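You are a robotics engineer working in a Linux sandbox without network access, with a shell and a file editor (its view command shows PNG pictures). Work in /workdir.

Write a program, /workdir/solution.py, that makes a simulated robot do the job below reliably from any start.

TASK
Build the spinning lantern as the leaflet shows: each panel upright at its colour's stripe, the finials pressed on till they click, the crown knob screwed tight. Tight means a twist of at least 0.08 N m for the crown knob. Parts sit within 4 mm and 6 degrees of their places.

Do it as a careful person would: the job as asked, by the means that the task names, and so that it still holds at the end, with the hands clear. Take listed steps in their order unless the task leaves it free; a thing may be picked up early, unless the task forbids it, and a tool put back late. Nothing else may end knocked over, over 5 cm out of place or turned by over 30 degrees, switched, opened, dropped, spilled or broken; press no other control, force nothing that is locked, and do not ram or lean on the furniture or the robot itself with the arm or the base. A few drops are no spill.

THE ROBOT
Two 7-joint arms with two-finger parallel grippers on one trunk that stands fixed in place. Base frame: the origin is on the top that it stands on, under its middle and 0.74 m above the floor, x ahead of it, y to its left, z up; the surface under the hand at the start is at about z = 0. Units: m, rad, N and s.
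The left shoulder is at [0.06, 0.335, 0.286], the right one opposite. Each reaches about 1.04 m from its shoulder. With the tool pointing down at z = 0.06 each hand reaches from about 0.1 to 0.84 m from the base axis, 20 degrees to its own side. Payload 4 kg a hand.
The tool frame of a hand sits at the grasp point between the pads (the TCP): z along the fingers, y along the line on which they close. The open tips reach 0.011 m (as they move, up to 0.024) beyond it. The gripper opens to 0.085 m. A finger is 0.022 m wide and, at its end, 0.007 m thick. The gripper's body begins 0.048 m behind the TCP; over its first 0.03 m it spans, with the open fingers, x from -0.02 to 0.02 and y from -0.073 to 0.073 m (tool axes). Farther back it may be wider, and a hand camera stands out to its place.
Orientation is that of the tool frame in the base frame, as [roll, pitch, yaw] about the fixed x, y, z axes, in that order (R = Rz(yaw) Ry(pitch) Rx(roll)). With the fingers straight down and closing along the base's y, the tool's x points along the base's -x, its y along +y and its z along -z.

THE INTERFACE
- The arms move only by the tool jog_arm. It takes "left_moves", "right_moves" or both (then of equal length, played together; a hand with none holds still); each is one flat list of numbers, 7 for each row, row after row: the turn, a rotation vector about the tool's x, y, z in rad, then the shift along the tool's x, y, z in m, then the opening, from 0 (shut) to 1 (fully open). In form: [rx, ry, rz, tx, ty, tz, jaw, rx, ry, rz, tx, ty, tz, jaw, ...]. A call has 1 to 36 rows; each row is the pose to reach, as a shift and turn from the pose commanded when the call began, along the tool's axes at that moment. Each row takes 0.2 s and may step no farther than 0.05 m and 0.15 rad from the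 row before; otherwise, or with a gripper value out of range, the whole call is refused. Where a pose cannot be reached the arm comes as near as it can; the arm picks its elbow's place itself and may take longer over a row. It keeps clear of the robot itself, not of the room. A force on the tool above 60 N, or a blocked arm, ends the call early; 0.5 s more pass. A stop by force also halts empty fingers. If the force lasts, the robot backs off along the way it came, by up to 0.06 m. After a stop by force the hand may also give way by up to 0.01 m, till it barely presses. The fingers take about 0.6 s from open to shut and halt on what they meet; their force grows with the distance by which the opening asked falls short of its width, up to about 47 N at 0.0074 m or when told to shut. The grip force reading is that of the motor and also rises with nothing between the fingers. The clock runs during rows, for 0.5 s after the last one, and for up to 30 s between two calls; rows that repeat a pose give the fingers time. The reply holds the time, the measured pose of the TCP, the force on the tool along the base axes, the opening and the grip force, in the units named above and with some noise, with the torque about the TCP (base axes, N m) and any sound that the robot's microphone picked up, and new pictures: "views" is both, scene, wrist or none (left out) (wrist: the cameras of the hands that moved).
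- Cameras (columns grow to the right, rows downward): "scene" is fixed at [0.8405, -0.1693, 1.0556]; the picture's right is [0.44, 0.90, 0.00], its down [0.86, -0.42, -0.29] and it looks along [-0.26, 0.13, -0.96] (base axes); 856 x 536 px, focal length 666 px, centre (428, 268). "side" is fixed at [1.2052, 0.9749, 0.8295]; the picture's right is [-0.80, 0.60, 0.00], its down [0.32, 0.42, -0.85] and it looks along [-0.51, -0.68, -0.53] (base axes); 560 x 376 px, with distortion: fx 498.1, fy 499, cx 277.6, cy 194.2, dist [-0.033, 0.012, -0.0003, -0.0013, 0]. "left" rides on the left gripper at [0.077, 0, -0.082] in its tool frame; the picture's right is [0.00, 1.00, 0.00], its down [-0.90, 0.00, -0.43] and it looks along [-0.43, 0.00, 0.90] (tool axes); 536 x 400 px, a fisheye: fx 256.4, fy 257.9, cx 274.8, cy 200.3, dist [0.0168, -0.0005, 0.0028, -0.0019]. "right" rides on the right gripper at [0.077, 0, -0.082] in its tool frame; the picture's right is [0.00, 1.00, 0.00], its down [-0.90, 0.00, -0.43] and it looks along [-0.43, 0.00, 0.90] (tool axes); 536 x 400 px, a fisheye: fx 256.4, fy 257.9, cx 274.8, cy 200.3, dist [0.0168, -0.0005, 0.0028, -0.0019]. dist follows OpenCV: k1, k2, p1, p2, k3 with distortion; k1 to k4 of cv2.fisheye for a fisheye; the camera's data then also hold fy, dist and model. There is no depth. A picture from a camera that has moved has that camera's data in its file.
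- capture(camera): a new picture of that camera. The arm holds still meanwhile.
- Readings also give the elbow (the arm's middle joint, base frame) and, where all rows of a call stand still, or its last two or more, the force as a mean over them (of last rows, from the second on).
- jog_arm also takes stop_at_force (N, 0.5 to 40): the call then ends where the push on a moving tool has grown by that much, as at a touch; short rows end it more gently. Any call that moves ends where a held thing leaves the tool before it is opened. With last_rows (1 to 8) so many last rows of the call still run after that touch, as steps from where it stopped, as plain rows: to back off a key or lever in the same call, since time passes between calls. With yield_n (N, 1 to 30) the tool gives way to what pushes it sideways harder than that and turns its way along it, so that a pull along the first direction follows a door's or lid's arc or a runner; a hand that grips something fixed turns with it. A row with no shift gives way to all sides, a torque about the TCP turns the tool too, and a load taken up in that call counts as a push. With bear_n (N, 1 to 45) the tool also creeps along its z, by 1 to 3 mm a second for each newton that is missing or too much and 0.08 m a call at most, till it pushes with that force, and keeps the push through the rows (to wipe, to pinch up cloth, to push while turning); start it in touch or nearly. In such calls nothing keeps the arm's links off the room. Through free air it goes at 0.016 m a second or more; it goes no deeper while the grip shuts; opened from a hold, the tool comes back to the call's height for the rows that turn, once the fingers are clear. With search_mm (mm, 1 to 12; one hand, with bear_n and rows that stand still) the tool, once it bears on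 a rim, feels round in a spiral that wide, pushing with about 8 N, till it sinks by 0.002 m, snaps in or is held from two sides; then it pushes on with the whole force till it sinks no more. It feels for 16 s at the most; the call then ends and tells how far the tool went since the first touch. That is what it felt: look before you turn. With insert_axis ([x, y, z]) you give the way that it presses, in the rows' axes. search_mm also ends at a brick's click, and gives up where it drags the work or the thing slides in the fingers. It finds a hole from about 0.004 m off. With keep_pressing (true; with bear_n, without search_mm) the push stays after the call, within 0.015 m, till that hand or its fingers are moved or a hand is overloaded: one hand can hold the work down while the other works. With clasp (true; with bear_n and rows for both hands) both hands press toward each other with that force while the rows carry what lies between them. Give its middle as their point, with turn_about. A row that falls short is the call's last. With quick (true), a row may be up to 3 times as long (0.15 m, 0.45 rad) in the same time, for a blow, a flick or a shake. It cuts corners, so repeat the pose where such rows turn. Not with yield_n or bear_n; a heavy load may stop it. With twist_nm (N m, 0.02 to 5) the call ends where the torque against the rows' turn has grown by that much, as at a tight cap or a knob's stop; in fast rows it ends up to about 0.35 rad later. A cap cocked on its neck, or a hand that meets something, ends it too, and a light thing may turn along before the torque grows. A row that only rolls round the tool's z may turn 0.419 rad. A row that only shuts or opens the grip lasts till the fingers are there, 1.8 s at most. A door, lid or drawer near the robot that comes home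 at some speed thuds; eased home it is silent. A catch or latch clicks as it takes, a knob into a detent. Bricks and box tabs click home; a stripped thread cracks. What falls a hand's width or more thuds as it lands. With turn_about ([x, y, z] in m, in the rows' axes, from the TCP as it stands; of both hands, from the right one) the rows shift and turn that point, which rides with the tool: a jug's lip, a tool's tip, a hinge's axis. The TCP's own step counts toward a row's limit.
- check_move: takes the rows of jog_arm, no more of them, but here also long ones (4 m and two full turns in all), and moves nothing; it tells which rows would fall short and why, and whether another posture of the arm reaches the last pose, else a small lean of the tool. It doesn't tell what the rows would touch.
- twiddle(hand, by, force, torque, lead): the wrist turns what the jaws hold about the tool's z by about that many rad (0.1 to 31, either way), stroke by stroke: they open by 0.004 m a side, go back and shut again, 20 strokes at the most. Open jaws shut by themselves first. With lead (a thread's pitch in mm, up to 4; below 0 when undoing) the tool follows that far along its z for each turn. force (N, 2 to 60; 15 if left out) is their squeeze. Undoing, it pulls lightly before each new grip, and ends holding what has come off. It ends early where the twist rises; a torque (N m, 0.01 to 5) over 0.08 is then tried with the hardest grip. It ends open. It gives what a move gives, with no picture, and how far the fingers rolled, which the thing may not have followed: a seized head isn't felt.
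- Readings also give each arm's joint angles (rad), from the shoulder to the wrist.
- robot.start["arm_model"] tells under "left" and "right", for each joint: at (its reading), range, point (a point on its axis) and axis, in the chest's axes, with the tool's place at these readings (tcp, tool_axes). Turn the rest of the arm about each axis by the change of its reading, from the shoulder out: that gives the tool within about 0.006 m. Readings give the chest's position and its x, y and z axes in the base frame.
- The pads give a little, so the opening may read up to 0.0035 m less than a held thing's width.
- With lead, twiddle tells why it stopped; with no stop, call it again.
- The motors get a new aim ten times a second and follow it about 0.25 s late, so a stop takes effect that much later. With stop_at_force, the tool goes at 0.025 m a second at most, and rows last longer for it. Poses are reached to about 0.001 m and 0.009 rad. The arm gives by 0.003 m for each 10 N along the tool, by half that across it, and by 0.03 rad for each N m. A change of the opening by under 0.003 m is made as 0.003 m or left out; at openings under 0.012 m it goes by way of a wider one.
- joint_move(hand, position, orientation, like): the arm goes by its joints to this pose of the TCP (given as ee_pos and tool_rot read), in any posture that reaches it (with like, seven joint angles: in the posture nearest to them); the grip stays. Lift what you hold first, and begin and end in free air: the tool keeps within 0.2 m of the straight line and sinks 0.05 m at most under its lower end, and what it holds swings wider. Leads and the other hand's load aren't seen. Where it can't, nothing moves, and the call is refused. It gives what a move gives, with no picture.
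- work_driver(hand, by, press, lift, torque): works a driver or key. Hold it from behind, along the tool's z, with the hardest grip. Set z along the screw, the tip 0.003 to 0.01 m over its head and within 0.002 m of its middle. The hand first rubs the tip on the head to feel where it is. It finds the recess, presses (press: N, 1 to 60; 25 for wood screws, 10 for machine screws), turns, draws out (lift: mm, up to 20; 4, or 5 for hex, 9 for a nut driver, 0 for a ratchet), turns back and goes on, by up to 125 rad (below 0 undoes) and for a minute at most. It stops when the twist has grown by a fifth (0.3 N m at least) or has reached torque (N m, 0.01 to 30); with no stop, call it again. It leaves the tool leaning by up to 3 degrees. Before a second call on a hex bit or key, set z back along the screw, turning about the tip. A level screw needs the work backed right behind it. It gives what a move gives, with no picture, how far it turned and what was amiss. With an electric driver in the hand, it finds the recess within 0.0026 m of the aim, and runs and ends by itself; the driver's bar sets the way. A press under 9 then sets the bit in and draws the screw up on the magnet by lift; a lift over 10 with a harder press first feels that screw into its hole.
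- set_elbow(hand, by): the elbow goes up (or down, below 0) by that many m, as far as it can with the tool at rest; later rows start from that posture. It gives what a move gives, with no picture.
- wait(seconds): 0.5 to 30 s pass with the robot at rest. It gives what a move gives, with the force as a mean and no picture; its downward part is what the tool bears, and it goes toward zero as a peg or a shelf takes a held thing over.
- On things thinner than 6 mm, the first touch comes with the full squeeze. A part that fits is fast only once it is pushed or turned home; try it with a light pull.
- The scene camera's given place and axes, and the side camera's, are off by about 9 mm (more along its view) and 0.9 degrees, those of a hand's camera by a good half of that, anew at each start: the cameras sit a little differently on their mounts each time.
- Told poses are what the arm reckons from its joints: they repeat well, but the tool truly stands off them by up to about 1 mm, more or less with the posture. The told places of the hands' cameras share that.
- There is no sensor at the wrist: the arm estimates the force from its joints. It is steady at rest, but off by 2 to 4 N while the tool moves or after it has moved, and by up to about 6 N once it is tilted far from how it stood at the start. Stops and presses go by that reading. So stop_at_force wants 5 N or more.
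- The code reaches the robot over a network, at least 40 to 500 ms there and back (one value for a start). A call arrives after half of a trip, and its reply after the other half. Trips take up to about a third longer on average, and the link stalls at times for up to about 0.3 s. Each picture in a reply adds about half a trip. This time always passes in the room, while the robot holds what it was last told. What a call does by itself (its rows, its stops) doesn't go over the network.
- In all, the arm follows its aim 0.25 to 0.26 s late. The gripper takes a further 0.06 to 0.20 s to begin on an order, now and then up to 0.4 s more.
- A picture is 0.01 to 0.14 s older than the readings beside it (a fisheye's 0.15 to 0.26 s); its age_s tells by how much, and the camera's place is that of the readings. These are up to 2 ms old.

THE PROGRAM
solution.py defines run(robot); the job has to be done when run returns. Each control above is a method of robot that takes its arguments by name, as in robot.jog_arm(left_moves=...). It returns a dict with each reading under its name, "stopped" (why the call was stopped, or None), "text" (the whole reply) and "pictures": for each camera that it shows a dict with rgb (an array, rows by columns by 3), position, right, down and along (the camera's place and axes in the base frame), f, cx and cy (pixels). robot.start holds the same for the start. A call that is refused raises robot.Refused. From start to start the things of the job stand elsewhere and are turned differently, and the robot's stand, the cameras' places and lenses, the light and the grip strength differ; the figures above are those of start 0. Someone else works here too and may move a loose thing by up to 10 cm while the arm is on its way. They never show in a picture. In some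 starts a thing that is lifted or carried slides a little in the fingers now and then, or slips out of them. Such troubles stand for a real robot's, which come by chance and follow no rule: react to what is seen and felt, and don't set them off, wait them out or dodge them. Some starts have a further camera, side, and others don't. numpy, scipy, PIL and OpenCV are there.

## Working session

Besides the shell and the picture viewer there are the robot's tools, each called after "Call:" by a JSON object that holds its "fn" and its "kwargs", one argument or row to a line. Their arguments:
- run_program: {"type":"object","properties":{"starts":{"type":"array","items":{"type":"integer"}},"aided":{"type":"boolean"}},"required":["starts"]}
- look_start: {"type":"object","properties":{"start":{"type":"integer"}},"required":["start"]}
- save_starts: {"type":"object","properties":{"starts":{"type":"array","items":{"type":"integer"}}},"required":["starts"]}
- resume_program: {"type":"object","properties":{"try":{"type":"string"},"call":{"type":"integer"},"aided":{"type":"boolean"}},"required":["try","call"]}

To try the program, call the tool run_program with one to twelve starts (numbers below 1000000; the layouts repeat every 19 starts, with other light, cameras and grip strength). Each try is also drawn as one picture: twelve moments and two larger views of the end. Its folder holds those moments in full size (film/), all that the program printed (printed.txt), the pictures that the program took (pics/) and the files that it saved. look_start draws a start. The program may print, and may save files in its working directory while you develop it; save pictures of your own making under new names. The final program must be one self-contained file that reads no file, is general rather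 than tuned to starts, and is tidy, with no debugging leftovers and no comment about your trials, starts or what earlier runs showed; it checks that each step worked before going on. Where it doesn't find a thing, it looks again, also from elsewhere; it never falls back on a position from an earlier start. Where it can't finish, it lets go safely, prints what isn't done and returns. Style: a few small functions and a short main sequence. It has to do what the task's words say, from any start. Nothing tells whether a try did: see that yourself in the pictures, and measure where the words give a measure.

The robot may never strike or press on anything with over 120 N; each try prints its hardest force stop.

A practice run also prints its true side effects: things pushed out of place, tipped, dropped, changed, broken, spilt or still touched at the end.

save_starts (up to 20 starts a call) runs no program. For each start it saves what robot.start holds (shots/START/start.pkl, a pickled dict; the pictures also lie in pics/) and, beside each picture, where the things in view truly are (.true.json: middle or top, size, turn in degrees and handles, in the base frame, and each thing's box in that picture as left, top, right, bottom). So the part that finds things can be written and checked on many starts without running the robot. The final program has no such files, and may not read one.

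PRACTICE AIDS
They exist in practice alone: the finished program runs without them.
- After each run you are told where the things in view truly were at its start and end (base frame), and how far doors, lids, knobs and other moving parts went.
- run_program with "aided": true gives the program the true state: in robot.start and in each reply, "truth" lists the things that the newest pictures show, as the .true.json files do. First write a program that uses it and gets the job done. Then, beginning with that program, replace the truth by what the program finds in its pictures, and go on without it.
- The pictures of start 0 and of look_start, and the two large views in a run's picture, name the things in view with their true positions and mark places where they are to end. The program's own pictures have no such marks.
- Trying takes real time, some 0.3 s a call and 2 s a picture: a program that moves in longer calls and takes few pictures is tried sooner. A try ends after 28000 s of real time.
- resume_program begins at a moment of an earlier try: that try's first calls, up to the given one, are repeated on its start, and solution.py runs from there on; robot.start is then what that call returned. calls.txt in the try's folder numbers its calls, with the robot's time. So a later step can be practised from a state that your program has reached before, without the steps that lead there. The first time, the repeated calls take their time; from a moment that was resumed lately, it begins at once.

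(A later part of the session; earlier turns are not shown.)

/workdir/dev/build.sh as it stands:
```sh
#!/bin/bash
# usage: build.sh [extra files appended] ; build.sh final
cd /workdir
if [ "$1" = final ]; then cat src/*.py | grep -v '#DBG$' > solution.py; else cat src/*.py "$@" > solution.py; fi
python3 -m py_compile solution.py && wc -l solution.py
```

```bash
cd /workdir; cat src/a_geom.py src/b_parts.py src/d_arm.py src/e_bench.py
```

```text
"""Builds the spinning lantern, step by step as its leaflet shows.

Every part is a few convex solids. Their outlines are fitted to the hand cameras' pictures, which
gives each part's pose where it lies, in the fingers and on the lantern.
"""
from contextlib import suppress
from functools import cache
from itertools import islice, product

import cv2
import numpy as np
from scipy.spatial import ConvexHull, cKDTree
from scipy.spatial.distance import cdist
from scipy.spatial.transform import Rotation

MM = 0.001
DEG = np.pi / 180
UP = np.array([0.0, 0.0, 1.0])


# ---------------------------------------------------------------- poses (4 x 4 matrices)

def unit(v):
    return v / (np.linalg.norm(v, axis=-1, keepdims=True) + 1e-12)


def shift(x=0.0, y=0.0, z=0.0):
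    pose = np.eye(4)
    pose[:3, 3] = x, y, z
    return pose


def turn(x=0.0, y=0.0, z=0.0):
    pose = np.eye(4)
    pose[:3, :3] = Rotation.from_rotvec([x, y, z]).as_matrix()
    return pose


def from_six(six):
    return shift(*six[:3]) @ turn(*six[3:])


def to_six(pose):
    return np.r_[pose[:3, 3], Rotation.from_matrix(pose[:3, :3]).as_rotvec()]


def inv(pose):
    return np.linalg.inv(pose)


def apply(pose, points):
    return np.asarray(points) @ pose[:3, :3].T + pose[:3, 3]


def yaw_of(pose):
    return np.arctan2(pose[1, 0] - pose[0, 1], pose[0, 0] + pose[1, 1])


def tilt_of(pose):
    return np.arccos(np.clip(pose[2, 2], -1, 1))


def wrap(angle, period=2 * np.pi):
    return (angle + period / 2) % period - period / 2


# ---------------------------------------------------------------- convex solids

class Solid:
    """A convex piece of one tint. Without a tint it only hides what is behind it."""

    def __init__(self, points, tint):
        self.points, self.tint = np.asarray(points, float), tint
        self.planes = np.unique(ConvexHull(self.points).equations.round(7), axis=0)

    def spans(self, height):
        return self.points[:, 2].min() <= height <= self.points[:, 2].max()

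    def distance(self, points):
        """How far the points are outside, at least."""
        return (points @ self.planes[:, :3].T + self.planes[:, 3]).max(-1)

    def entry(self, eye, rays):
        """How far each ray goes till it enters the solid (infinite if it misses)."""
        speed = rays @ self.planes[:, :3].T
        reach = -(self.planes[:, :3] @ eye + self.planes[:, 3]) / np.where(np.abs(speed) < 1e-9, 1e-9, speed)
        first = np.where(speed <= -1e-9, reach, -np.inf).max(1)
        last = np.where(speed > -1e-9, reach, np.inf).min(1)
        return np.where((first <= last) & (last > 0), first, np.inf)

    def rim(self, eye, spacing):
        """Points on the outline as seen from the eye, with the direction out of it."""
        rays = self.points - eye
        ahead = unit(rays.mean(0))
        across = np.linalg.svd(ahead[None])[2][1:]
        flat = rays @ across.T / np.maximum(rays @ ahead, 1e-3)[:, None]
        order = cv2.convexHull(flat.astype(np.float32), returnPoints=False).ravel()
        loop = self.points[np.r_[order, order[0]]]
        steps = np.linalg.norm(np.diff(unit(loop - eye), axis=0), axis=1) + 1e-9
        along = np.r_[0, np.cumsum(steps)]
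        at = np.linspace(0, along[-1], max(12, int(along[-1] / spacing)), endpoint=False) + 1e-6
        side = np.searchsorted(along, at) - 1
        edge = loop[side + 1] - loop[side]
        points = loop[side] + edge * ((at - along[side]) / steps[side])[:, None]
        out = unit(np.cross(points - eye, edge))
        return points, out * np.sign(-out @ ahead)[:, None]


def block(tint, x, y, z, pose=np.eye(4)):
    """A box between the given limits, in mm."""
    return Solid(apply(pose, np.array(np.meshgrid(x, y, z)).reshape(3, -1).T * MM), tint)


def lathe(tint, *profile, at=(0, 0)):
    """A turned solid from (radius, height) pairs, in mm."""
    ring = np.exp(2j * np.pi * np.arange(32) / 32)
    points = [np.c_[at[0] + r * ring.real, at[1] + r * ring.imag, np.full(32, z)] for r, z in profile]
    return Solid(np.vstack(points) * MM, tint)


def disc(tint, radius, low, high, at=(0, 0)):
    return lathe(tint, (radius, low), (radius, high), at=at)


def skin(solids, spacing=5 * MM):
    """Points strewn over the solids' faces."""
    points = []
    for solid in solids:
        for face in solid.points[ConvexHull(solid.points).simplices]:
            count = int(np.ptp(face, axis=0).max() / spacing) + 1
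            shares = np.array([(a, b, count - a - b) for a in range(count + 1) for b in range(count + 1 - a)]) / count
            points.append(shares @ face)
    points = np.vstack(points)
    return points[np.unique((points / spacing).round(), axis=0, return_index=True)[1]]


# ---------------------------------------------------------------- the parts (sizes in mm, origin under the middle)

class Part:
    """A kind of part.

    slices are the heights at which it is searched for and period the turn after which it looks the same (0 if it is round).
    It is gripped across width, with the finger tips at the height tips and told to close by squeeze more than that.
    rack is the height at which it waits in a rack, if it does, cover what hides it there, and lean how far it may be tilted where it waits.
    """

    def __init__(self, name, solids, slices, width=0, tips=0, squeeze=6, period=0, rack=None, cover=(), lean=1):
        self.name, self.solids, self.slices = name, solids, np.array(slices) * MM
        self.width, self.tips, self.squeeze, self.period, self.lean = width * MM, tips * MM, squeeze * MM, period * DEG, lean
        self.racked, self.level, self.cover = rack is not None, (5 if rack is None else rack) * MM, list(cover)
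        self.bulk = Solid(np.vstack([solid.points for solid in solids]), None)
        self.size, self.tint = np.ptp(self.bulk.points, axis=0), next(solid.tint for solid in solids if solid.tint)
        self.flat = self.size[0] < 5 * MM
        self.skin = skin(solids)


QUARTERS = [turn(z=k * np.pi / 2) for k in range(4)]
STRIPES = dict(zip(("yellow", "green", "blue", "red"), QUARTERS))
CORNERS = [(55, 55), (-55, 55), (-55, -55), (55, -55)]


def panel(tint):
    faces = [block(tint, (1.5, 1.55), (-40.5, 40.5), (7, 99), side) for side in QUARTERS[::2]]
    solids = faces + [block(None, (-1.5, 1.5), (-49, 49), (0, 104.95)), block(tint, (-1.5, 1.5), (-49, 49), (104.95, 105))]
    cover = [block(None, (1.5, 2.2), (-40.5, 40.5), (0, 24), side) for side in QUARTERS[::2]]
    return Part(tint + " panel", solids, [30, 85, 95, 104.98], width=3, tips=61, period=180, rack=8, cover=cover, lean=2)


PLINTH = Part("plinth", [block(None, (-78, 78), (-78, 78), (0, 25.9))] + [block(tint, (61, 75), (-42, 42), (25.9, 26), side) for tint, side in STRIPES.items()],
              [25.95], period=360, rack=0, lean=0.01)
LIGHT = Part("tea light", [disc("white", 15, 0, 21.5), lathe("gold", (2, 21.5), (3.3, 26), (0.5, 34))], [8, 20], width=30, tips=10, squeeze=4, lean=12)
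SPINDLE = Part("spindle", [disc("steel", 5, 0, 59), disc("white", 8, 59, 62), lathe("steel", (2.5, 62), (2.5, 115), (1, 119))],
               [61], width=5, tips=68, rack=8, lean=2)
DRUM = Part("drum", [disc("white", 28.2, 0, 39.9), disc("dark", 26, 39.9, 39.95), disc("bright", 6.8, 39.95, 40), disc("dark", 3, 40, 40.05)],
            [20, 39.92], width=56, tips=8, squeeze=4, lean=5)
VANE = Part("vane wheel", [disc("gold", 35.4, 0, 6.7), disc(None, 8, 0, 20.5), disc("dark", 2.9, 20.5, 20.55)], [4], width=16, tips=10, lean=3)
POST = Part("post", [block(None, (-5, 5), (-5, 5), (0, 16)), block("red", (-9, 9), (-9, 9), (16, 126.4)), lathe("gold", (3.4, 126.4), (3.4, 138.9), (1.8, 142.5))],
            [30, 75, 120, 135], width=18, tips=86, period=90, rack=10)
PANELS = {tint: panel(tint) for tint in ("blue", "green", "yellow", "red")}
ROOF = Part("roof frame", [disc("red", 12, 0, 20), disc("gold", 3, 20, 30)] + [disc("red", 11.5, 0, 6, at=corner) for corner in CORNERS]
            + [block("red", x, y, (0, 6), side) for side in QUARTERS for x, y in (((49.2, 60.8), (-55, 55)), ((0, 55), (-3.5, 3.5)))],
            [4], width=24, tips=9, period=90, lean=4)
FINIAL = Part("finial", [lathe("gold", (8, 0), (8, 13.8), (0.7, 22))], [7], width=16, tips=3)
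KNOB = Part("crown knob", [disc("gold", 13, 0, 15), lathe("gold", (7, 15), (10.2, 25.7), (0.7, 37.3))], [10], width=26, tips=3)
KIT = {POST: 4, ROOF: 1, DRUM: 1, VANE: 1, **dict.fromkeys(PANELS.values(), 1), LIGHT: 2, SPINDLE: 1, KNOB: 1, FINIAL: 4}

# The hand without its fingers, in the tool frame.
HAND = [block(None, (-31, 31), (-43, 43), (-100, -63)), disc(None, 39, -150, -90), disc(None, 48, -360, -150),
        block(None, (-62, -30), (-22, 22), (-118, -68)), block(None, (30, 96), (-18, 18), (-112, -76)), block(None, (30, 92), (-46, 46), (-200, -135))]


def finger_reach(gap):
    """How far the finger tips stand beyond the TCP; they swing forward as they close."""
    return 57.15 * MM * np.sqrt(1 - ((gap / 2 - 5 * MM) / (57.15 * MM)) ** 2) - 32.6 * MM


def fingers(gap):
    """Both fingers with their links, in the tool frame."""
    tip, pad = finger_reach(gap) / MM, gap / 2 / MM
    sections = ([(11, pad, pad + 7, tip), (11, pad, pad + 12, tip - 9), (11, pad, pad + 13, tip - 38)],
                [(14, pad + 1, pad + 22, tip - 35), (19.5, pad + 1, pad + 30, tip - 50), (19.5, 7, 63 + 0.25 * pad, -75)])
    return [Solid(apply(side, np.array([(x, y, z) for half, *ys, z in section for x in (-half, half) for y in ys]) * MM), None)
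            for side in QUARTERS[::2] for section in sections]


# ---------------------------------------------------------------- arms

WIDEST = 0.085
DOWN = turn(y=np.pi)
MOUNT = shift(0.077, 0, -0.0815) @ turn(y=-25.5 * DEG) @ turn(z=np.pi / 2)
UPPER_ARM, FOREARM, WRIST = 0.421, 0.314, 0.31
HULL = skin(HAND + fingers(WIDEST), 25 * MM)


def hand_pose(position, yaw):
    """The fingers straight down; at yaw 0 the camera is on the robot's side."""
    return shift(*position) @ turn(z=yaw) @ DOWN


def upright(pose):
    return hand_pose(pose[:3, 3], yaw_of(pose @ DOWN))


def raised(pose, height):
    return shift(z=height) @ pose


def at_least(pose, other):
    """The pose, raised to the height of the other if that is higher."""
    return raised(pose, max(0, (other - pose)[2, 3]))


def apart(hand, other):
    """How much room there is between two hands."""
    return cdist(apply(hand, HULL), apply(other, HULL)).min()


class Arm:
    """One arm with its gripper and camera.

    aim is the pose that it was last told and bound how far to the right its wrist may go. Its load is given in the tool frame;
    span is how much of it lies between the fingers, and source where it stood."""

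    def __init__(self, robot, name, readings):
        self.robot, self.name, self.readings = robot, name, readings
        self.side = 1 if name == "left" else -1
        self.shoulder = np.array([0.06, 0.335 * self.side, 0.286])
        self.rest, self.bound = hand_pose((0.34, 0.36 * self.side, 0.36), np.pi), -0.4
        self.aim, self.opening, self.camera, self.heard = self.pose, WIDEST, MOUNT, ""
        self.load, self.span, self.source = None, 0, None

    def read(self, reply):
        """Takes in a reply, whose readings both arms share; gives why the call stopped, if it did."""
        self.reply = reply  #DBG
        self.readings.update(reply)
        self.heard += str(reply.get("heard") or "")
        return reply["stopped"] or ""

    @property
    def pose(self):
        return shift(*self.readings[self.name + "_ee_pos"]) @ turn(*Rotation.from_euler("xyz", self.readings[self.name + "_tool_rot"]).as_rotvec())

    @property
    def gap(self):
        return self.readings[self.name + "_finger_gap"]

    @property
    def held(self):
        """The load where it is now."""
        return Thing(self.load.part, self.pose @ self.load.pose)

    @property
    def swivel(self):
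        """How far the elbow has swung out of the upright plane through shoulder and wrist."""
        span = unit(apply(self.pose, (0, 0, -WRIST)) - self.shoulder)
        left, elbow = unit(np.cross(UP, span)), self.readings[self.name + "_elbow"] - self.shoulder
        return np.arctan2(elbow @ left, elbow @ np.cross(span, left))

    def posture(self, pose):
        """With the elbow up: the wrist's distance and bearing from the shoulder, its bend, and its twist from mid-travel."""
        span = apply(pose, (0, 0, -WRIST)) - self.shoulder
        stretch, bearing = np.linalg.norm(span), np.arctan2(span[1], span[0])
        slope = np.arcsin(span[2] / stretch) - np.arccos(np.clip((stretch ** 2 + FOREARM ** 2 - UPPER_ARM ** 2) / (2 * stretch * FOREARM), -1, 1))
        forearm = np.array([np.cos(bearing), np.sin(bearing), np.tan(slope)]) * np.cos(slope) @ pose[:3, :3]
        return stretch, bearing, np.arccos(np.clip(forearm[2], -1, 1)), np.arctan2(forearm[1], forearm[0])

    def strain(self, pose):
        """0 for an easy pose, 10 and more for one at the arm's limits or out of bounds; twisting swings the elbow out."""
        stretch, _, bend, twist = self.posture(pose)
        return (np.interp(stretch, (0.35, 0.42, 0.66, 0.7, 0.722, 0.735, 0.9), (10, 0, 0, 0.3, 1.5, 10, 50))
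                + np.interp(bend, (0.25, 0.5, 1.8, 1.95, 2.05), (10, 0, 0, 1, 10))
                + np.interp(abs(twist), (0, 1.6, 2.3, 2.55, 2.7), (0, 0.05, 0.25, 1, 10))
                + np.interp(self.bound - apply(pose, (0, 0, -WRIST))[1] + 0.1 * max(0, twist), (-0.07, 0, 0.04), (0, 0.6, 10)))

    def drawn_in(self, pose, distance):
        return shift(*unit((self.shoulder - pose[:3, 3])[:2]) * distance) @ pose

    def play(self, poses, **options):
        """Runs through the poses; tells whether it stopped early."""
        rows = [np.r_[to_six(inv(self.aim) @ pose)[[3, 4, 5, 0, 1, 2]], self.opening / WIDEST] for pose in poses]
        reason = self.read(self.robot.jog_arm(**{self.name + "_moves": np.concatenate(rows).tolist()}, **options))
        miss = to_six(inv(poses[-1]) @ self.pose)
        stopped = bool(reason) or np.linalg.norm(miss[:3]) > 12 * MM or np.linalg.norm(miss[3:]) > 4 * DEG
        if "row's line" in reason:
            line = [pose for first, last in zip([self.aim] + poses, poses) for pose in self.path(first, last, 0.3 * MM)]
            self.aim = min(line, key=lambda pose: np.linalg.norm((pose - self.pose)[:3, 3]))
        else:
            self.aim = self.pose if stopped else poses[-1]
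        st(self, 'play%d %s' % (len(poses), {k: v for k, v in options.items() if k != 'insert_axis'} or ''), stopped and not reason)  #DBG
        return stopped

    def path(self, start, goal, step):
        """Poses along a straight line, with the wrist turning the way that stays within its travel."""
        change = np.subtract(self.posture(upright(goal)), self.posture(upright(start)))
        yaw = change[1] + change[3]
        lean = to_six(inv(start) @ turn(z=-yaw) @ goal)[3:]
        line = goal[:3, 3] - start[:3, 3]
        count = int(max(np.linalg.norm(line) / step, (abs(yaw) + np.linalg.norm(lean)) / 0.145)) + 1
< truncated lines 319-330 >
... load, and keeps the elbow up; tells whether it got there."""
        poses = self.through(goals, min(step, 0.025) if self.load else step)
        turned = np.cumsum(np.abs(wrap(np.diff([yaw_of(pose @ DOWN) for pose in [self.aim] + poses]))))
        legs = turned // 1.1 + np.arange(len(poses)) // 36
        for leg in np.unique(legs):
            if self.play([pose for pose, own in zip(poses, legs == leg) if own]):
                return False
            if abs(self.swivel) > 0.28:
                before = self.swivel  #DBG
                self.read(self.robot.set_elbow(hand=self.name, by=0.15))
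                st(self, 'ELBOW %.2f -> %.2f' % (before, self.swivel))  #DBG
        error = to_six(inv(self.aim) @ self.pose)
        self.aim = self.aim @ from_six(error * (1 if np.linalg.norm(error[:3]) > 1.5 * MM else 0.3))
        return True

    def feel(self, *legs, force=8):
        """Goes down through the legs, each a goal and a step for each row, till it touches; tells whether it did."""
        poses = [self.aim]
        for goal, step in legs:
            if goal[2, 3] < poses[-1][2, 3]:
                poses += self.path(poses[-1], goal, step)
        touched = any(self.play(poses[first:first + 36], stop_at_force=force) for first in range(1, len(poses), 36))
        lag = (self.pose - self.aim)[2, 3]
        if lag > 2.5 * MM:
            self.aim = raised(self.aim, lag)
        return touched or lag > 2.5 * MM

    def grip(self, opening):
        self.opening = float(np.clip(opening, 0, WIDEST))
        self.play([self.aim])

    def take(self, part, span):
        """Shuts the fingers on so wide a span of a part; tells whether they hold it."""
        self.span = span
        self.grip(min(span, part.width) - part.squeeze)
        return self.holds()

    def holds(self):
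        return self.readings[self.name + "_gripper_force"] > 3 and 0.5 * self.span < self.gap < self.span + 1.5 * MM

    def snap(self):
        view = View(self.robot.capture(camera=self.name)["pictures"][self.name], self.pose @ self.camera)
        view.tool, view.hands = self.pose, [(fingers(self.gap), self.pose)]
        keep(self, view)  #DBG
        return view.behind([])


# ---------------------------------------------------------------- the bench

FIELD = np.array([[0.1, -0.7], [0.9, 0.8]])
BOARD = 8 * MM
HAND_SKIN = skin(HAND, 9 * MM)
SLOTS = [block(None, (-130, 130), (-65, 195), (0, 8))] + [block(None, (x - 8, x + 8), (-38, 38), (0, 30)) for x in (-87, -29, 29, 87)]
TRAY = [block(None, (-130, 130), (-15, 15), (0, 26)), block(None, (-130, 130), (15, 229), (0, 8))]
ON_TRAY = (POST, SPINDLE, ROOF, FINIAL, KNOB)
ROOM = 0.04  # between the two hands
LOOSE = 25 * MM  # a loose part may have been moved to anywhere, so nothing travels lower than over this height


class Trouble(Exception):
    """A step that can't be finished."""


def cells(points):
    return tuple(((points[:, :2].clip(*FIELD) - FIELD[0]) / CELL).round().astype(int).T)


def survey_poses(arm):
    near, far = (0.22, 0.44) if arm.side > 0 else (-0.12, -0.32)
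    return [hand_pose((x, y, 0.22), np.pi) for x, y in ((0.64, near), (0.5, near), (0.5, far), (0.64, far))]


def half_table(arm):
    return TABLE.clip((0, -0.05), None) if arm.side > 0 else TABLE.clip(None, (1, 0.15))


def levelled(panel):
    """The pose of a panel that lies nearly flat, made quite so."""
    normal = panel.pose[:3, 0] * np.sign(panel.pose[2, 0])
    return shift(*panel.middle) @ turn(*np.cross(normal, UP)) @ shift(*-panel.middle) @ panel.pose


def rested(part, pose):
    """The pose, set down on the table or on a board if it is nearly there."""
    if part.flat and abs(pose[2, 0]) > np.cos(2.5 * DEG):
        pose = levelled(Thing(part, pose))
    lowest = apply(pose, part.bulk.points)[:, 2].min()
    error = lowest - (BOARD if lowest > BOARD / 2 else 0)
    return pose if abs(error) > 3 * MM or (part.racked and not is_tumbled(part, pose)) else raised(pose, -error)


def stairs(line, levels, step):
    """Corners that keep a line of poses above its levels; they rise by about a step at a time."""
    levels = np.maximum.accumulate(levels)
    treads, corners = (levels[-1] - levels) // step, []
    for tread in np.unique(treads)[::-1]:
        first, last = np.flatnonzero(treads == tread)[[0, -1]]
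        corners += [raised(pose, max(0, levels[last] - pose[2, 3])) for pose in (line[max(first - 1, 0)], line[last])]
    return corners


def row_pose(things):
    """The middle and the direction of a row of things that runs away from the robot."""
    row = np.array([thing.pose[:2, 3] for thing in things])
    along = np.linalg.svd(row - row.mean(0))[2][0]
    return shift(*(row.min(0) + row.max(0)) / 2) @ turn(z=np.arctan(along[1] / along[0]))


class Bench:
    """The arms and all that stands before them.

    doubtful are parts that may be in their seats, blocked the poses that a hand could not get down to,
    and snags the directions in which a fallen part would not be dragged."""

    def __init__(self, robot):
        readings = dict(robot.start)
        self.robot, self.arms = robot, [Arm(robot, name, readings) for name in ("right", "left")]
        self.plinth, self.board, self.loose, self.built = None, None, [], []
        self.doubtful, self.blocked, self.snags = [], [], []
        # The leaflet leans back from the near edge of the work.
        x = np.arange(FIELD[0, 0], FIELD[1, 0] + CELL, CELL)
        self.ground = np.tile(np.interp(x, (0.27, 0.405), (0.28, 0))[:, None], cells(FIELD)[1][1] + 1).astype(np.float32)

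    def other(self, arm):
        return self.arms[arm.side < 0]

    def near(self, thing):
        """The things that may hide a thing."""
        return [other for other in self.built[1:] + self.loose if other is not thing and np.linalg.norm(other.middle - thing.middle) < 0.17]

    def move_lantern(self, pose):
        change = pose @ inv(self.plinth.pose)
        for thing in self.built:
            thing.pose = change @ thing.pose

    def add_fixture(self, solids, pose):
        points = apply(pose, skin(solids, CELL / 2))
        np.maximum.at(self.ground, cells(points), points[:, 2])

    def relief(self, margin, without=()):
        """The height of everything over each spot, widened by the margin. Till they are found, parts may stand anywhere."""
        heights = np.maximum(self.ground, 0 if self.built else 0.155)
        for thing in self.loose + self.built + self.doubtful:
            if thing not in without:
                np.maximum.at(heights, cells(thing.skin), thing.skin[:, 2])
        size = 2 * round(margin / CELL) + 1
        return cv2.dilate(heights, cv2.getStructuringElement(cv2.MORPH_ELLIPSE, (size, size)))

    def way(self, arm, goal):
        """Corners up, across and down to the goal, or to as near over it as is safe, even for a load that has slid in the fingers.

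        A load is raised only where it has to be. The hand straightens and draws in on the way if the direct one strains the arm."""
        relief = np.maximum(self.relief(14 * MM), LOOSE)
        body = np.vstack([HAND_SKIN, skin(fingers(arm.gap)), skin(fingers(arm.opening))])
        droop = np.zeros(len(body))
        if arm.load:
            depth = arm.held.skin[:, 2].max() - apply(arm.pose, skin(fingers(arm.gap)))[:, 2].min()
            body, droop = np.vstack([body, arm.load.skin]), np.r_[droop, np.full(len(arm.load.skin), 0.7 * depth)]

        def safe_level(pose):
            points = apply(pose, body)
            return 14 * MM + pose[2, 3] + np.max(relief[cells(points)] + droop - points[:, 2])

        goal = raised(goal, max(0, safe_level(goal) - goal[2, 3]))
        direct = arm.path(arm.aim, goal, 0.015)
        first, middle, last = (upright(pose) for pose in (arm.aim, direct[len(direct) // 2], goal))
        detours = [[middle], [first], [last], [first, last]]
        ways = []
        for vias in [[]] + detours + [[arm.drawn_in(via, 0.05) for via in vias] for vias in detours]:
            corners = [arm.aim]
            for end in (*vias, goal):
                end = raised(end, min(0, (corners[-1] - end)[2, 3])) if arm.load else end
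                line = [corners[-1]] + arm.path(corners[-1], end, 0.015)
                corners += stairs(line, [safe_level(pose) for pose in line], 0.03 if arm.load else 1)
            corners = [corner for corner, after in zip(corners, corners[1:] + [goal]) if not np.allclose(corner, after) and corner is not arm.aim] + [goal]
            ways.append((max(0.3, *map(arm.strain, arm.through(corners, 0.03))) + 0.1 * len(vias), corners))
            if ways[-1][0] < 0.45:
                break
        return min(ways, key=lambda way: way[0])[1]

    def travel(self, arm, goal):
        """Takes a hand to the goal; the other one first goes to rest if it is in the way."""
        other = self.other(arm)
        for attempt in range(3):
            corners = self.way(arm, goal)
            crowded = attempt or min(apart(pose, other.aim) for pose in arm.through(corners, 0.03)) < ROOM
            if crowded and goal is not arm.rest and not other.load:
                self.travel(other, other.rest)
            if arm.move(*corners) or (arm.load and not arm.holds()):
                return
            arm.move(raised(arm.aim, 0.02))
            arm.move(arm.drawn_in(arm.aim, 0.03 * (arm.strain(arm.aim) > 1)))
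        raise Trouble(f"the {arm.name} arm's way is blocked")

    def park(self):
        for arm in self.arms:
            self.travel(arm, arm.rest)

    def snap(self, arm):
        """A hand's picture, with the other hand marked as hiding what is behind it."""
        view, other = arm.snap(), self.other(arm)
        view.hands.append((HAND + fingers(other.gap), other.pose))
        return view

    def look_from(self, arm, poses):
        views = []
        for pose in poses:
            self.travel(arm, pose)
            views.append(arm.snap())
        return views

    def calibrate(self, arm, seed):
        """Looks at the plinth from all round and at the arm's side of the table, and fits the plinth and the hand camera's seat.

        Gives the views, or none if the plinth is not near the seed."""
        ring = [hand_pose(seed[:3, 3] + (0, 0, height), yaw * DEG * arm.side) @ shift(x=-back)
                for yaw, height, back in ((25, 0.26, 0), (100, 0.22, 0.02), (265, 0.22, 0.02), (180, 0.2, 0.04))]
        views = self.look_from(arm, ring)
        starts = likely_places(views, PLINTH, around(seed[:3, 3], 0.14), 1)
        found = refit(views, PLINTH, starts[0], (14, 12, 8, 6)) if starts else None
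        if not found or np.linalg.norm((found.pose - seed)[:2, 3]) > 0.03:
            return self.calibrate(arm, found.pose) if found and found.support > 0.15 else []
        arm.move(raised(ring[-1], -0.09))
        views.append(arm.snap())
        arm.move(ring[-1])
        views += self.look_from(arm, survey_poses(arm))
        found, camera = fit_camera(views, found.pose)
        log('calibrated', arm.name, s6(found.pose), found.support, s6(inv(MOUNT) @ camera))  #DBG
        if found.support < 0.6:
            return []
        self.plinth, arm.camera = Thing(PLINTH, found.pose), camera
        return views

    def survey(self):
        """Finds the plinth and the loose parts."""
        self.park()
        picture = self.robot.capture(camera="scene")["pictures"]["scene"]
        camera = np.vstack([np.array([picture[key] for key in ("right", "down", "along", "position")]).T, (0, 0, 0, 1)])
        seeds, views = likely_places([View(picture, camera)], PLINTH, TABLE, 3), {}
        for arm in self.arms:
            views[arm] = next(filter(None, (self.calibrate(arm, seed) for seed in seeds)), None)
            if not views[arm]:
                raise Trouble("the plinth was not found")
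            seeds = [self.plinth.pose] + seeds
        self.built = [self.plinth]
        for part in KIT:
            for arm in self.arms_for(part):
                self.note(search, part, views[arm], half_table(arm))
        for part in (POST, SPINDLE, *PANELS.values()):
            if self.missing(part):
                self.look_for(part)
        self.add_racks()

    def arms_for(self, part):
        return self.arms[::-1] if part in ON_TRAY else self.arms

    def add_racks(self):
        """The panels stand in slots on a board, with a cabinet beyond them, and the posts squarely in a row along the edge of a tray."""
        panels, posts = ([thing for thing in self.loose if thing.part in kinds] for kinds in (PANELS.values(), (POST, SPINDLE)))
        if len(panels) < 3 or len(posts) < 3:
            raise Trouble("the panels and posts were not found")
        self.board, tray = row_pose(panels), row_pose(posts)
        self.add_fixture(SLOTS, self.board)
        self.add_fixture(TRAY, tray)
        for arm in self.arms:
            arm.bound = self.board[1, 3] - 0.18
        for thing in posts:
            thing.pose = thing.pose @ turn(z=yaw_of(inv(thing.pose) @ tray) * (thing.part is POST))

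    def missing(self, part):
        return KIT[part] - sum(thing.part is part for thing in self.loose + self.built)

    def note(self, finder, part, views, zone):
        """Adds the missing parts of a kind that a finder makes out in the zone, and gives them."""
        count = self.missing(part)
        things = finder(views, part, zone, self.loose + self.built, count) if count else []
        for thing in things:
            log('found', part.name, s6(thing.pose), round(getattr(thing, 'support', 0), 2))  #DBG
            thing.pose = rested(part, thing.pose)
        self.loose += things
        return things

    def look_for(self, part, point=None):
        """Searches for missing parts of a kind, round a point, if there is one, and then all over the table; gives those it finds.

        A part that has left its rack has most likely tumbled; for the others that is thought of last."""
        stations = [(arm, survey_poses(arm), half_table(arm)) for arm in self.arms_for(part)]
        if point is not None:
            spots = [np.r_[point[:2] + step, 0.21].clip((0.47, self.arms[0].bound + 0.05, 0), (0.66, 0.5, 1))
                     for step in ((-0.06, -0.05), (-0.06, 0.05), (0.02, 0))]
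            arm = self.arms[int(point[1] > self.plinth.pose[1, 3])]
            stations.insert(0, (arm, [hand_pose(spot, np.pi) for spot in spots], around(point, 0.17).clip(*TABLE)))
        untried = []
        for arm, poses, zone in stations:
            untried.append((self.look_from(arm, poses), zone))
            things = self.note(search, part, *untried[-1])
            if not things and part.racked and self.board is not None:
                things = self.note(search_tumbled, part, *untried.pop())
            if things:
                return things
        return next(filter(None, (self.note(search_tumbled, part, *looks) for looks in untried if self.board is not None)), [])
```

```bash
cd /workdir; cat /tmp/k1.py; python3 /tmp/k1.py; cat dev/dbg.py; cat dev/resume.sh; cat dev/seg.sh
```

```text
import glob,re,sys
for d in sorted(glob.glob('/workdir/runs/016_*')+glob.glob('/workdir/runs/025_*')):
    L=open(d+'/log.txt').read().split('STEP 18')
    if len(L)<2: continue
    L=L[1].split('\n'); o=[]; 
    for i,l in enumerate(L):
        if l.startswith('PICK'): pk=l
        if 'fit lantern' in l: lan=re.search(r'sup (\S+)',l)[1]
        if 'fit load' in l: ld=re.search(r'sup (\S+)',l)[1]
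        if 'in hand change' in l: ch=l.split('[')[1].split('|')[0]
        if 'fit host' in l: ho=re.search(r'sup (\S+)',l)[1]
        if 'offsets' in l: of=l.split('[[')[1].rsplit(',',1)[0]
        if re.match(r'    [lr] #',l): last=l
        if l.startswith('   height'):
            tw=re.search(r'q7 (\S+)',last)[1]
            print(d[-11:],last[4],'q7',tw,'lan',lan,'ld',ld,'ch',ch,'ho',ho,'of',of,'|',l.split('height')[1].replace('lateral',''))
016_start47 l q7 -0.3 lan 0.55/877 ld 0.71/54 ch -0.0 -0.1 0.2  ho 0.54/566 of -0.5, -0.1 |  4.6  [-0.2403 -0.3316]
016_start47 l q7 -0.3 lan 0.55/875 ld 0.72/54 ch -0.1 -0.0 0.5  ho 0.53/563 of -0.5, -0.1 |  4.7  [-0.5411 -0.5757]
016_start47 l q7 -0.3 lan 0.56/869 ld 0.80/54 ch -0.0 0.1 0.4  ho 0.55/558 of -0.5, -0.0 |  1.0  [ 0.8828 -0.5518]
016_start48 l q7 -0.1 lan 0.56/865 ld 0.61/55 ch -0.0 -0.4 0.4  ho 0.62/592 of 0.1, 0.2 |  -0.2  [ 0.3842 -0.13  ]
016_start49 l q7 -0.2 lan 0.59/903 ld 0.75/62 ch 0.0 -0.3 0.1  ho 0.61/608 of -0.1, 0.1 |  0.5  [ 0.7145 -0.5984]
016_start50 l q7 -0.0 lan 0.52/844 ld 0.81/55 ch -0.0 0.1 0.1  ho 0.55/560 of -0.2, 0.1 |  1.0  [0.5275 0.3436]
016_start52 l q7 0.1 lan 0.52/857 ld 0.77/58 ch -0.0 -0.1 0.8  ho 0.54/573 of -0.5, 0.4 |  0.2  [ 0.0528 -0.4791]
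016_start53 l q7 0.0 lan 0.54/946 ld 0.88/52 ch -0.0 0.3 0.3  ho 0.59/581 of 0.1, 0.3 |  3.6  [0.1143 0.3219]
016_start53 l q7 0.0 lan 0.54/942 ld 0.89/53 ch -0.0 -0.0 0.3  ho 0.58/582 of 0.2, 0.2 |  3.5  [0.1038 0.573 ]
016_start53 l q7 0.0 lan 0.54/921 ld 0.84/53 ch 0.0 -0.0 0.3  ho 0.59/579 of 0.1, 0.2 |  3.8  [1.5062 0.1829]
016_start53 l q7 0.0 lan 0.55/941 ld 0.86/53 ch 0.0 0.0 0.2  ho 0.58/577 of 0.1, 0.3 |  3.3  [-1.3436 -0.4651]
016_start53 l q7 0.0 lan 0.52/922 ld 0.86/53 ch 0.0 -0.0 0.3  ho 0.59/584 of 0.1, 0.2 |  3.8  [-0.4516  2.5136]
016_start53 l q7 0.0 lan 0.53/918 ld 0.85/55 ch -0.0 -0.1 0.4  ho 0.60/581 of 0.0, 0.2 |  3.3  [ 0.1235 -1.213 ]
016_start53 l q7 0.0 lan 0.52/931 ld 0.83/53 ch -0.0 0.3 -0.3  ho 0.58/577 of 0.1, 0.2 |  4.1  [0.7011 0.1892]
016_start53 l q7 -0.0 lan 0.51/917 ld 0.84/52 ch -0.0 0.0 0.3  ho 0.59/580 of 0.2, 0.3 |  3.9  [0.6725 0.5817]
016_start53 l q7 -0.0 lan 0.52/914 ld 0.91/53 ch -0.0 0.0 0.3  ho 0.59/575 of 0.1, 0.2 |  4.4  [ 2.7692 -0.2387]
016_start53 l q7 -0.0 lan 0.53/914 ld 0.88/54 ch -0.0 0.0 0.2  ho 0.58/577 of 0.1, 0.3 |  4.0  [-1.3741 -0.1872]
016_start53 l q7 -0.0 lan 0.53/918 ld 0.91/53 ch -0.0 0.0 0.3  ho 0.59/584 of 0.1, 0.2 |  4.2  [0.3551 2.2649]
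016_start53 l q7 -0.0 lan 0.53/920 ld 0.89/53 ch -0.0 -0.0 0.3  ho 0.58/579 of 0.1, 0.1 |  0.4  [ 0.3706 -1.2722]
016_start54 l q7 -0.0 lan 0.57/886 ld 0.77/60 ch -0.0 0.1 -0.7  ho 0.61/589 of -0.1, 0.0 |  1.1  [-0.0136  0.1959]
016_start58 l q7 -0.1 lan 0.58/867 ld 0.83/55 ch 0.0 0.1 0.2  ho 0.60/590 of -0.2, -0.3 |  -0.1  [ 0.1786 -0.5215]
016_start59 l q7 -0.1 lan 0.61/829 ld 0.91/51 ch 0.0 0.3 0.1  ho 0.56/546 of -0.5, -0.2 |  0.3  [ 0.1168 -0.6334]
025_start57 l q7 0.2 lan 0.44/993 ld 0.87/63 ch -0.0 0.3 -0.4  ho 0.46/611 of -0.8, 0.0 |  0.6  [-0.1026 -0.0878]
025_start60 l q7 0.1 lan 0.53/976 ld 0.84/59 ch 0.0 0.0 0.4  ho 0.55/612 of -0.3, -0.1 |  0.6  [ 0.3426 -0.1866]
025_start61 l q7 -0.0 lan 0.39/966 ld 0.61/56 ch -0.0 0.4 0.6  ho 0.48/576 of -0.5, 0.1 |  4.1  [-0.2186 -0.3357]
025_start61 l q7 -0.0 lan 0.41/962 ld 0.60/56 ch -0.0 -0.2 0.3  ho 0.49/568 of -0.3, -0.3 |  4.1  [-0.314  -1.1065]
025_start61 l q7 -0.0 lan 0.40/959 ld 0.58/55 ch -0.0 -0.1 0.5  ho 0.47/565 of -0.4, 0.1 |  3.3  [ 1.8052 -0.1117]
025_start61 l q7 -0.0 lan 0.41/948 ld 0.48/55 ch -0.0 -0.1 0.2  ho 0.51/559 of -0.2, -0.2 |  4.1  [-1.1814 -0.825 ]
025_start61 l q7 -0.1 lan 0.38/916 ld 0.47/56 ch -0.0 -0.1 0.4  ho 0.46/556 of -0.2, 0.1 |  -0.5  [0.4694 0.5737]
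025_start62 l q7 0.0 lan 0.57/966 ld 0.89/59 ch 0.0 0.3 0.0  ho 0.55/605 of 0.2, -0.2 |  0.4  [0.86   0.0813]
025_start63 l q7 -0.0 lan 0.47/962 ld 0.69/51 ch -0.0 0.4 -0.1  ho 0.48/560 of -0.3, -0.6 |  4.3  [ 0.0591 -1.3184]
025_start63 l q7 -0.0 lan 0.49/971 ld 0.69/50 ch -0.0 -0.0 0.3  ho 0.50/550 of -0.3, -0.6 |  4.5  [ 0.151  -0.7963]
025_start63 l q7 -0.0 lan 0.46/933 ld 0.65/51 ch 0.0 0.1 0.0  ho 0.47/552 of -0.4, -0.8 |  4.3  [ 0.8639 -0.9247]
025_start63 l q7 -0.0 lan 0.47/920 ld 0.58/51 ch 0.0 -0.4 -0.6  ho 0.46/540 of -0.3, -0.8 |  4.7  [-1.3876 -1.6231]
025_start63 l q7 -0.0 lan 0.47/918 ld 0.61/51 ch 0.0 -0.1 -0.1  ho 0.47/540 of -0.3, -0.7 |  0.6  [ 1.3673 -0.3399]
025_start64 l q7 -0.2 lan 0.62/950 ld 0.89/56 ch -0.0 0.1 -0.4  ho 0.58/600 of -0.1, 0.1 |  0.9  [-0.1943 -0.1542]
025_start65 l q7 0.1 lan 0.54/829 ld 0.84/52 ch -0.0 -0.1 0.4  ho 0.54/559 of -0.2, 0.5 |  0.2  [0.4417 0.0133]
025_start66 l q7 -0.5 lan 0.64/971 ld 0.74/62 ch -0.0 0.2 -0.1  ho 0.67/612 of -0.0, 0.0 |  1.4  [-0.0016 -0.2902]
025_start77 l q7 0.1 lan 0.47/869 ld 0.73/54 ch -0.2 0.7 0.1  ho 0.55/545 of -0.1, 0.1 |  4.4  [0.231  0.4217]
025_start77 l q7 0.1 lan 0.48/862 ld 0.77/54 ch -0.1 -0.1 0.5  ho 0.56/539 of -0.1, 0.4 |  3.7  [-0.4606  0.4665]
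025_start77 l q7 0.1 lan 0.47/848 ld 0.78/53 ch 0.0 -0.1 -0.1  ho 0.54/528 of -0.1, 0.2 |  3.5  [2.1943 0.4075]
025_start78 l q7 -0.2 lan 0.54/940 ld 0.81/62 ch -0.0 0.3 -0.0  ho 0.59/610 of -0.4, 0.3 |  0.9  [-0.1092  0.064 ]
025_start89 l q7 0.2 lan 0.56/900 ld 0.94/53 ch -0.0 0.4 -1.5  ho 0.52/586 of -0.1, 0.2 |  0.7  [ 0.637  -0.6346]
025_start93 l q7 0.1 lan 0.56/898 ld 0.72/56 ch -0.0 0.5 -0.2  ho 0.61/573 of -0.0, 0.2 |  1.3  [ 0.238  -0.2507]


import pickle
def A(*a): return np.array(a,float)
def s6(p): 
    s=to_six(p); return '[%.1f %.1f %.1f | %.1f %.1f %.1f]'%(*(s[:3]*1e3),*(s[3:]/DEG))
np.set_printoptions(precision=4,suppress=True,linewidth=200)
NV=[0]
def keep(H,view):
    NV[0]+=1; view.n=NV[0]
    log('  view',NV[0],H.name)
    with open('views%d.pkl'%(NV[0]//50),'ab') as f:
        pickle.dump(dict(n=NV[0],rgb=view.rgb.astype(np.uint8),focal=view.focal,centre=view.centre,fisheye=view.fisheye,tool=view.tool,camera=H.camera,gap=H.gap,hand=H.name),f)
def note_fit(label,view,part,pose,found,blockers=None):
    log('  fit',label,part.name,'v%d'%view.n,'sup %.2f/%d'%(found.support,found.count),'d',s6(inv(pose)@found.pose),'at',s6(found.pose))
    with open('fits.pkl','ab') as f:
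        pickle.dump(dict(label=label,n=view.n,part=part.name,start=pose,pose=found.pose,support=found.support,blockers=[([(s.points,s.tint) for s in b],w) for b,w in view.blockers]),f)
def log(*a):
    with open('log.txt','a') as f: print(*a,file=f)
def st(H,label='',full=False):
    new={k:v for k,v in H.reply.items() if not k.startswith(('left','right','chest')) and k not in('stopped','text','time','pictures','truth','stops so far') and v}
    q=H.reply[H.name+'_joint angles']; why=H.reply['stopped'] or ''
    if 'as much as was asked' in why: why='TOUCH '+why[11:17]
    log('   ',H.name[0],'#%d'%CALLS[0],label,'t',H.reply['time'],'p',H.pose[:3,3],'err',s6(inv(H.aim)@H.pose),'gap',H.gap,H.reply[H.name+'_gripper_force'],'F',np.array(H.reply[H.name+'_ft_force']),'q6 %.1f q7 %.1f ey %.2f'%(q[5],q[6],H.reply[H.name+'_elbow'][1]),'sw %.2f tw %.1f'%(H.swivel,H.posture(H.pose)[3]),why[:200],new or '')
    if full: log('      TEXT',' | '.join(l for l in H.reply['text'].split('\n') if not l.startswith(('left_','right_','chest','time')))[:700], H.reply[H.name+'_moment'])
CALLS=[0]
class Counted:
    def __init__(s,r): s.r=r; s.start=r.start; s.Refused=r.Refused
    def __getattr__(s,n):
        f=getattr(s.r,n)
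        def g(**k):
            CALLS[0]+=1; return f(**k)
        return g
import io,base64,zlib,traceback,time
ALLP={p.name:p for p in [PLINTH,*KIT]}
def flat(bench):
    T={id(t):i for i,t in enumerate(bench.loose+bench.built)}
    return dict(calls=CALLS[0],nv=NV[0],things=[(t.part.name,t.pose) for t in bench.loose+bench.built],nloose=len(bench.loose),ground=bench.ground.astype(np.float16),board=bench.board,
        arms=[dict(camera=a.camera,aim=a.aim,opening=a.opening,bound=a.bound) for a in bench.arms],seats=[(s.pose,T.get(id(s.thing))) for s in bench.seats])
def save_state(bench,seat):
    i=bench.seats.index(seat); log('STEP',i,seat.part.name,'call',CALLS[0],'cpu %.0f'%time.process_time(),'wall %.0f'%(time.time()-T0))
    open('state%02d.pkz'%i,'wb').write(zlib.compress(pickle.dumps(flat(bench))))
def restore(bench,d):
    CALLS[0]=d['calls']; NV[0]=d['nv']; T=[Thing(ALLP[n],p) for n,p in d['things']]
    bench.loose,bench.built=T[:d['nloose']],T[d['nloose']:]; bench.plinth=bench.built[0]; bench.ground=d['ground'].astype(np.float32); bench.board=d.get('board')
    for a,e in zip(bench.arms,d['arms']): a.__dict__.update(e)
    bench.seats=leaflet(bench)
    for s in bench.seats:
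        for p,i in d['seats']:
            if i is not None and T[i].part is s.part and np.linalg.norm((p-s.pose)[:3,3])<.005: s.thing=T[i]
RESUME=None
def build(bench):
    if bench.plinth is None:
        bench.survey(); bench.seats=leaflet(bench)
    for seat in bench.seats:
        if seat.thing is not None: continue
        if seat.part is ROOF: centre_vane(bench, next(thing for thing in bench.built if thing.part is VANE))
        mount(bench, seat)
T0=time.time()
def run(robot):
    bench=Bench(Counted(robot))
    if RESUME: restore(bench,pickle.loads(zlib.decompress(base64.b64decode(RESUME))))
    for job in (build,clear_hands):
        try: job(bench)
        except Trouble as t: print('Not done:',t); log('TROUBLE',t)
        except Exception:
            log(traceback.format_exc()); print(traceback.format_exc()[-400:])
    log('END wall %.0f'%(time.time()-T0))
#!/bin/bash
# usage: resume.sh run_dir step [extra]  -> builds solution.py that resumes there, prints the call number
cd /workdir; f=$(printf "%s/state%02d.pkz" $1 $2); echo "RESUME='$(base64 -w0 $f)'" > /tmp/res.py; dev/build.sh dev/dbg.py /tmp/res.py $3; grep "^STEP $2 " $1/log.txt
#!/bin/bash
# usage: seg.sh run:start STEP [width] [maxlines]  (log of that step)
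d=$(ls -d /workdir/runs/$(printf %03d $((10#${1%%:*})))_*start${1##*:})
awk -v s=$2 '/^STEP /{p=($2==s)} p' $d/log.txt | grep -v '^  view' | sed -e "s/'stops so far': '[^']*',* *//" -e 's/{}//' -e 's/^ *//' -e "s/{'stop_at_force': \([0-9]*\)}/s\1/" -e 's/ t [0-9.]* p / /' -e 's/ q6 \([-0-9.]*\) q7 \([-0-9.]*\) ey [-0-9.]* sw \([-0-9.]*\) tw [-0-9.]*/ q \1 \2 \3/' -e 's/err \[[^|]*| [^]]*\] //' | cut -c1-${3:-160} | head -${4:-60}
```

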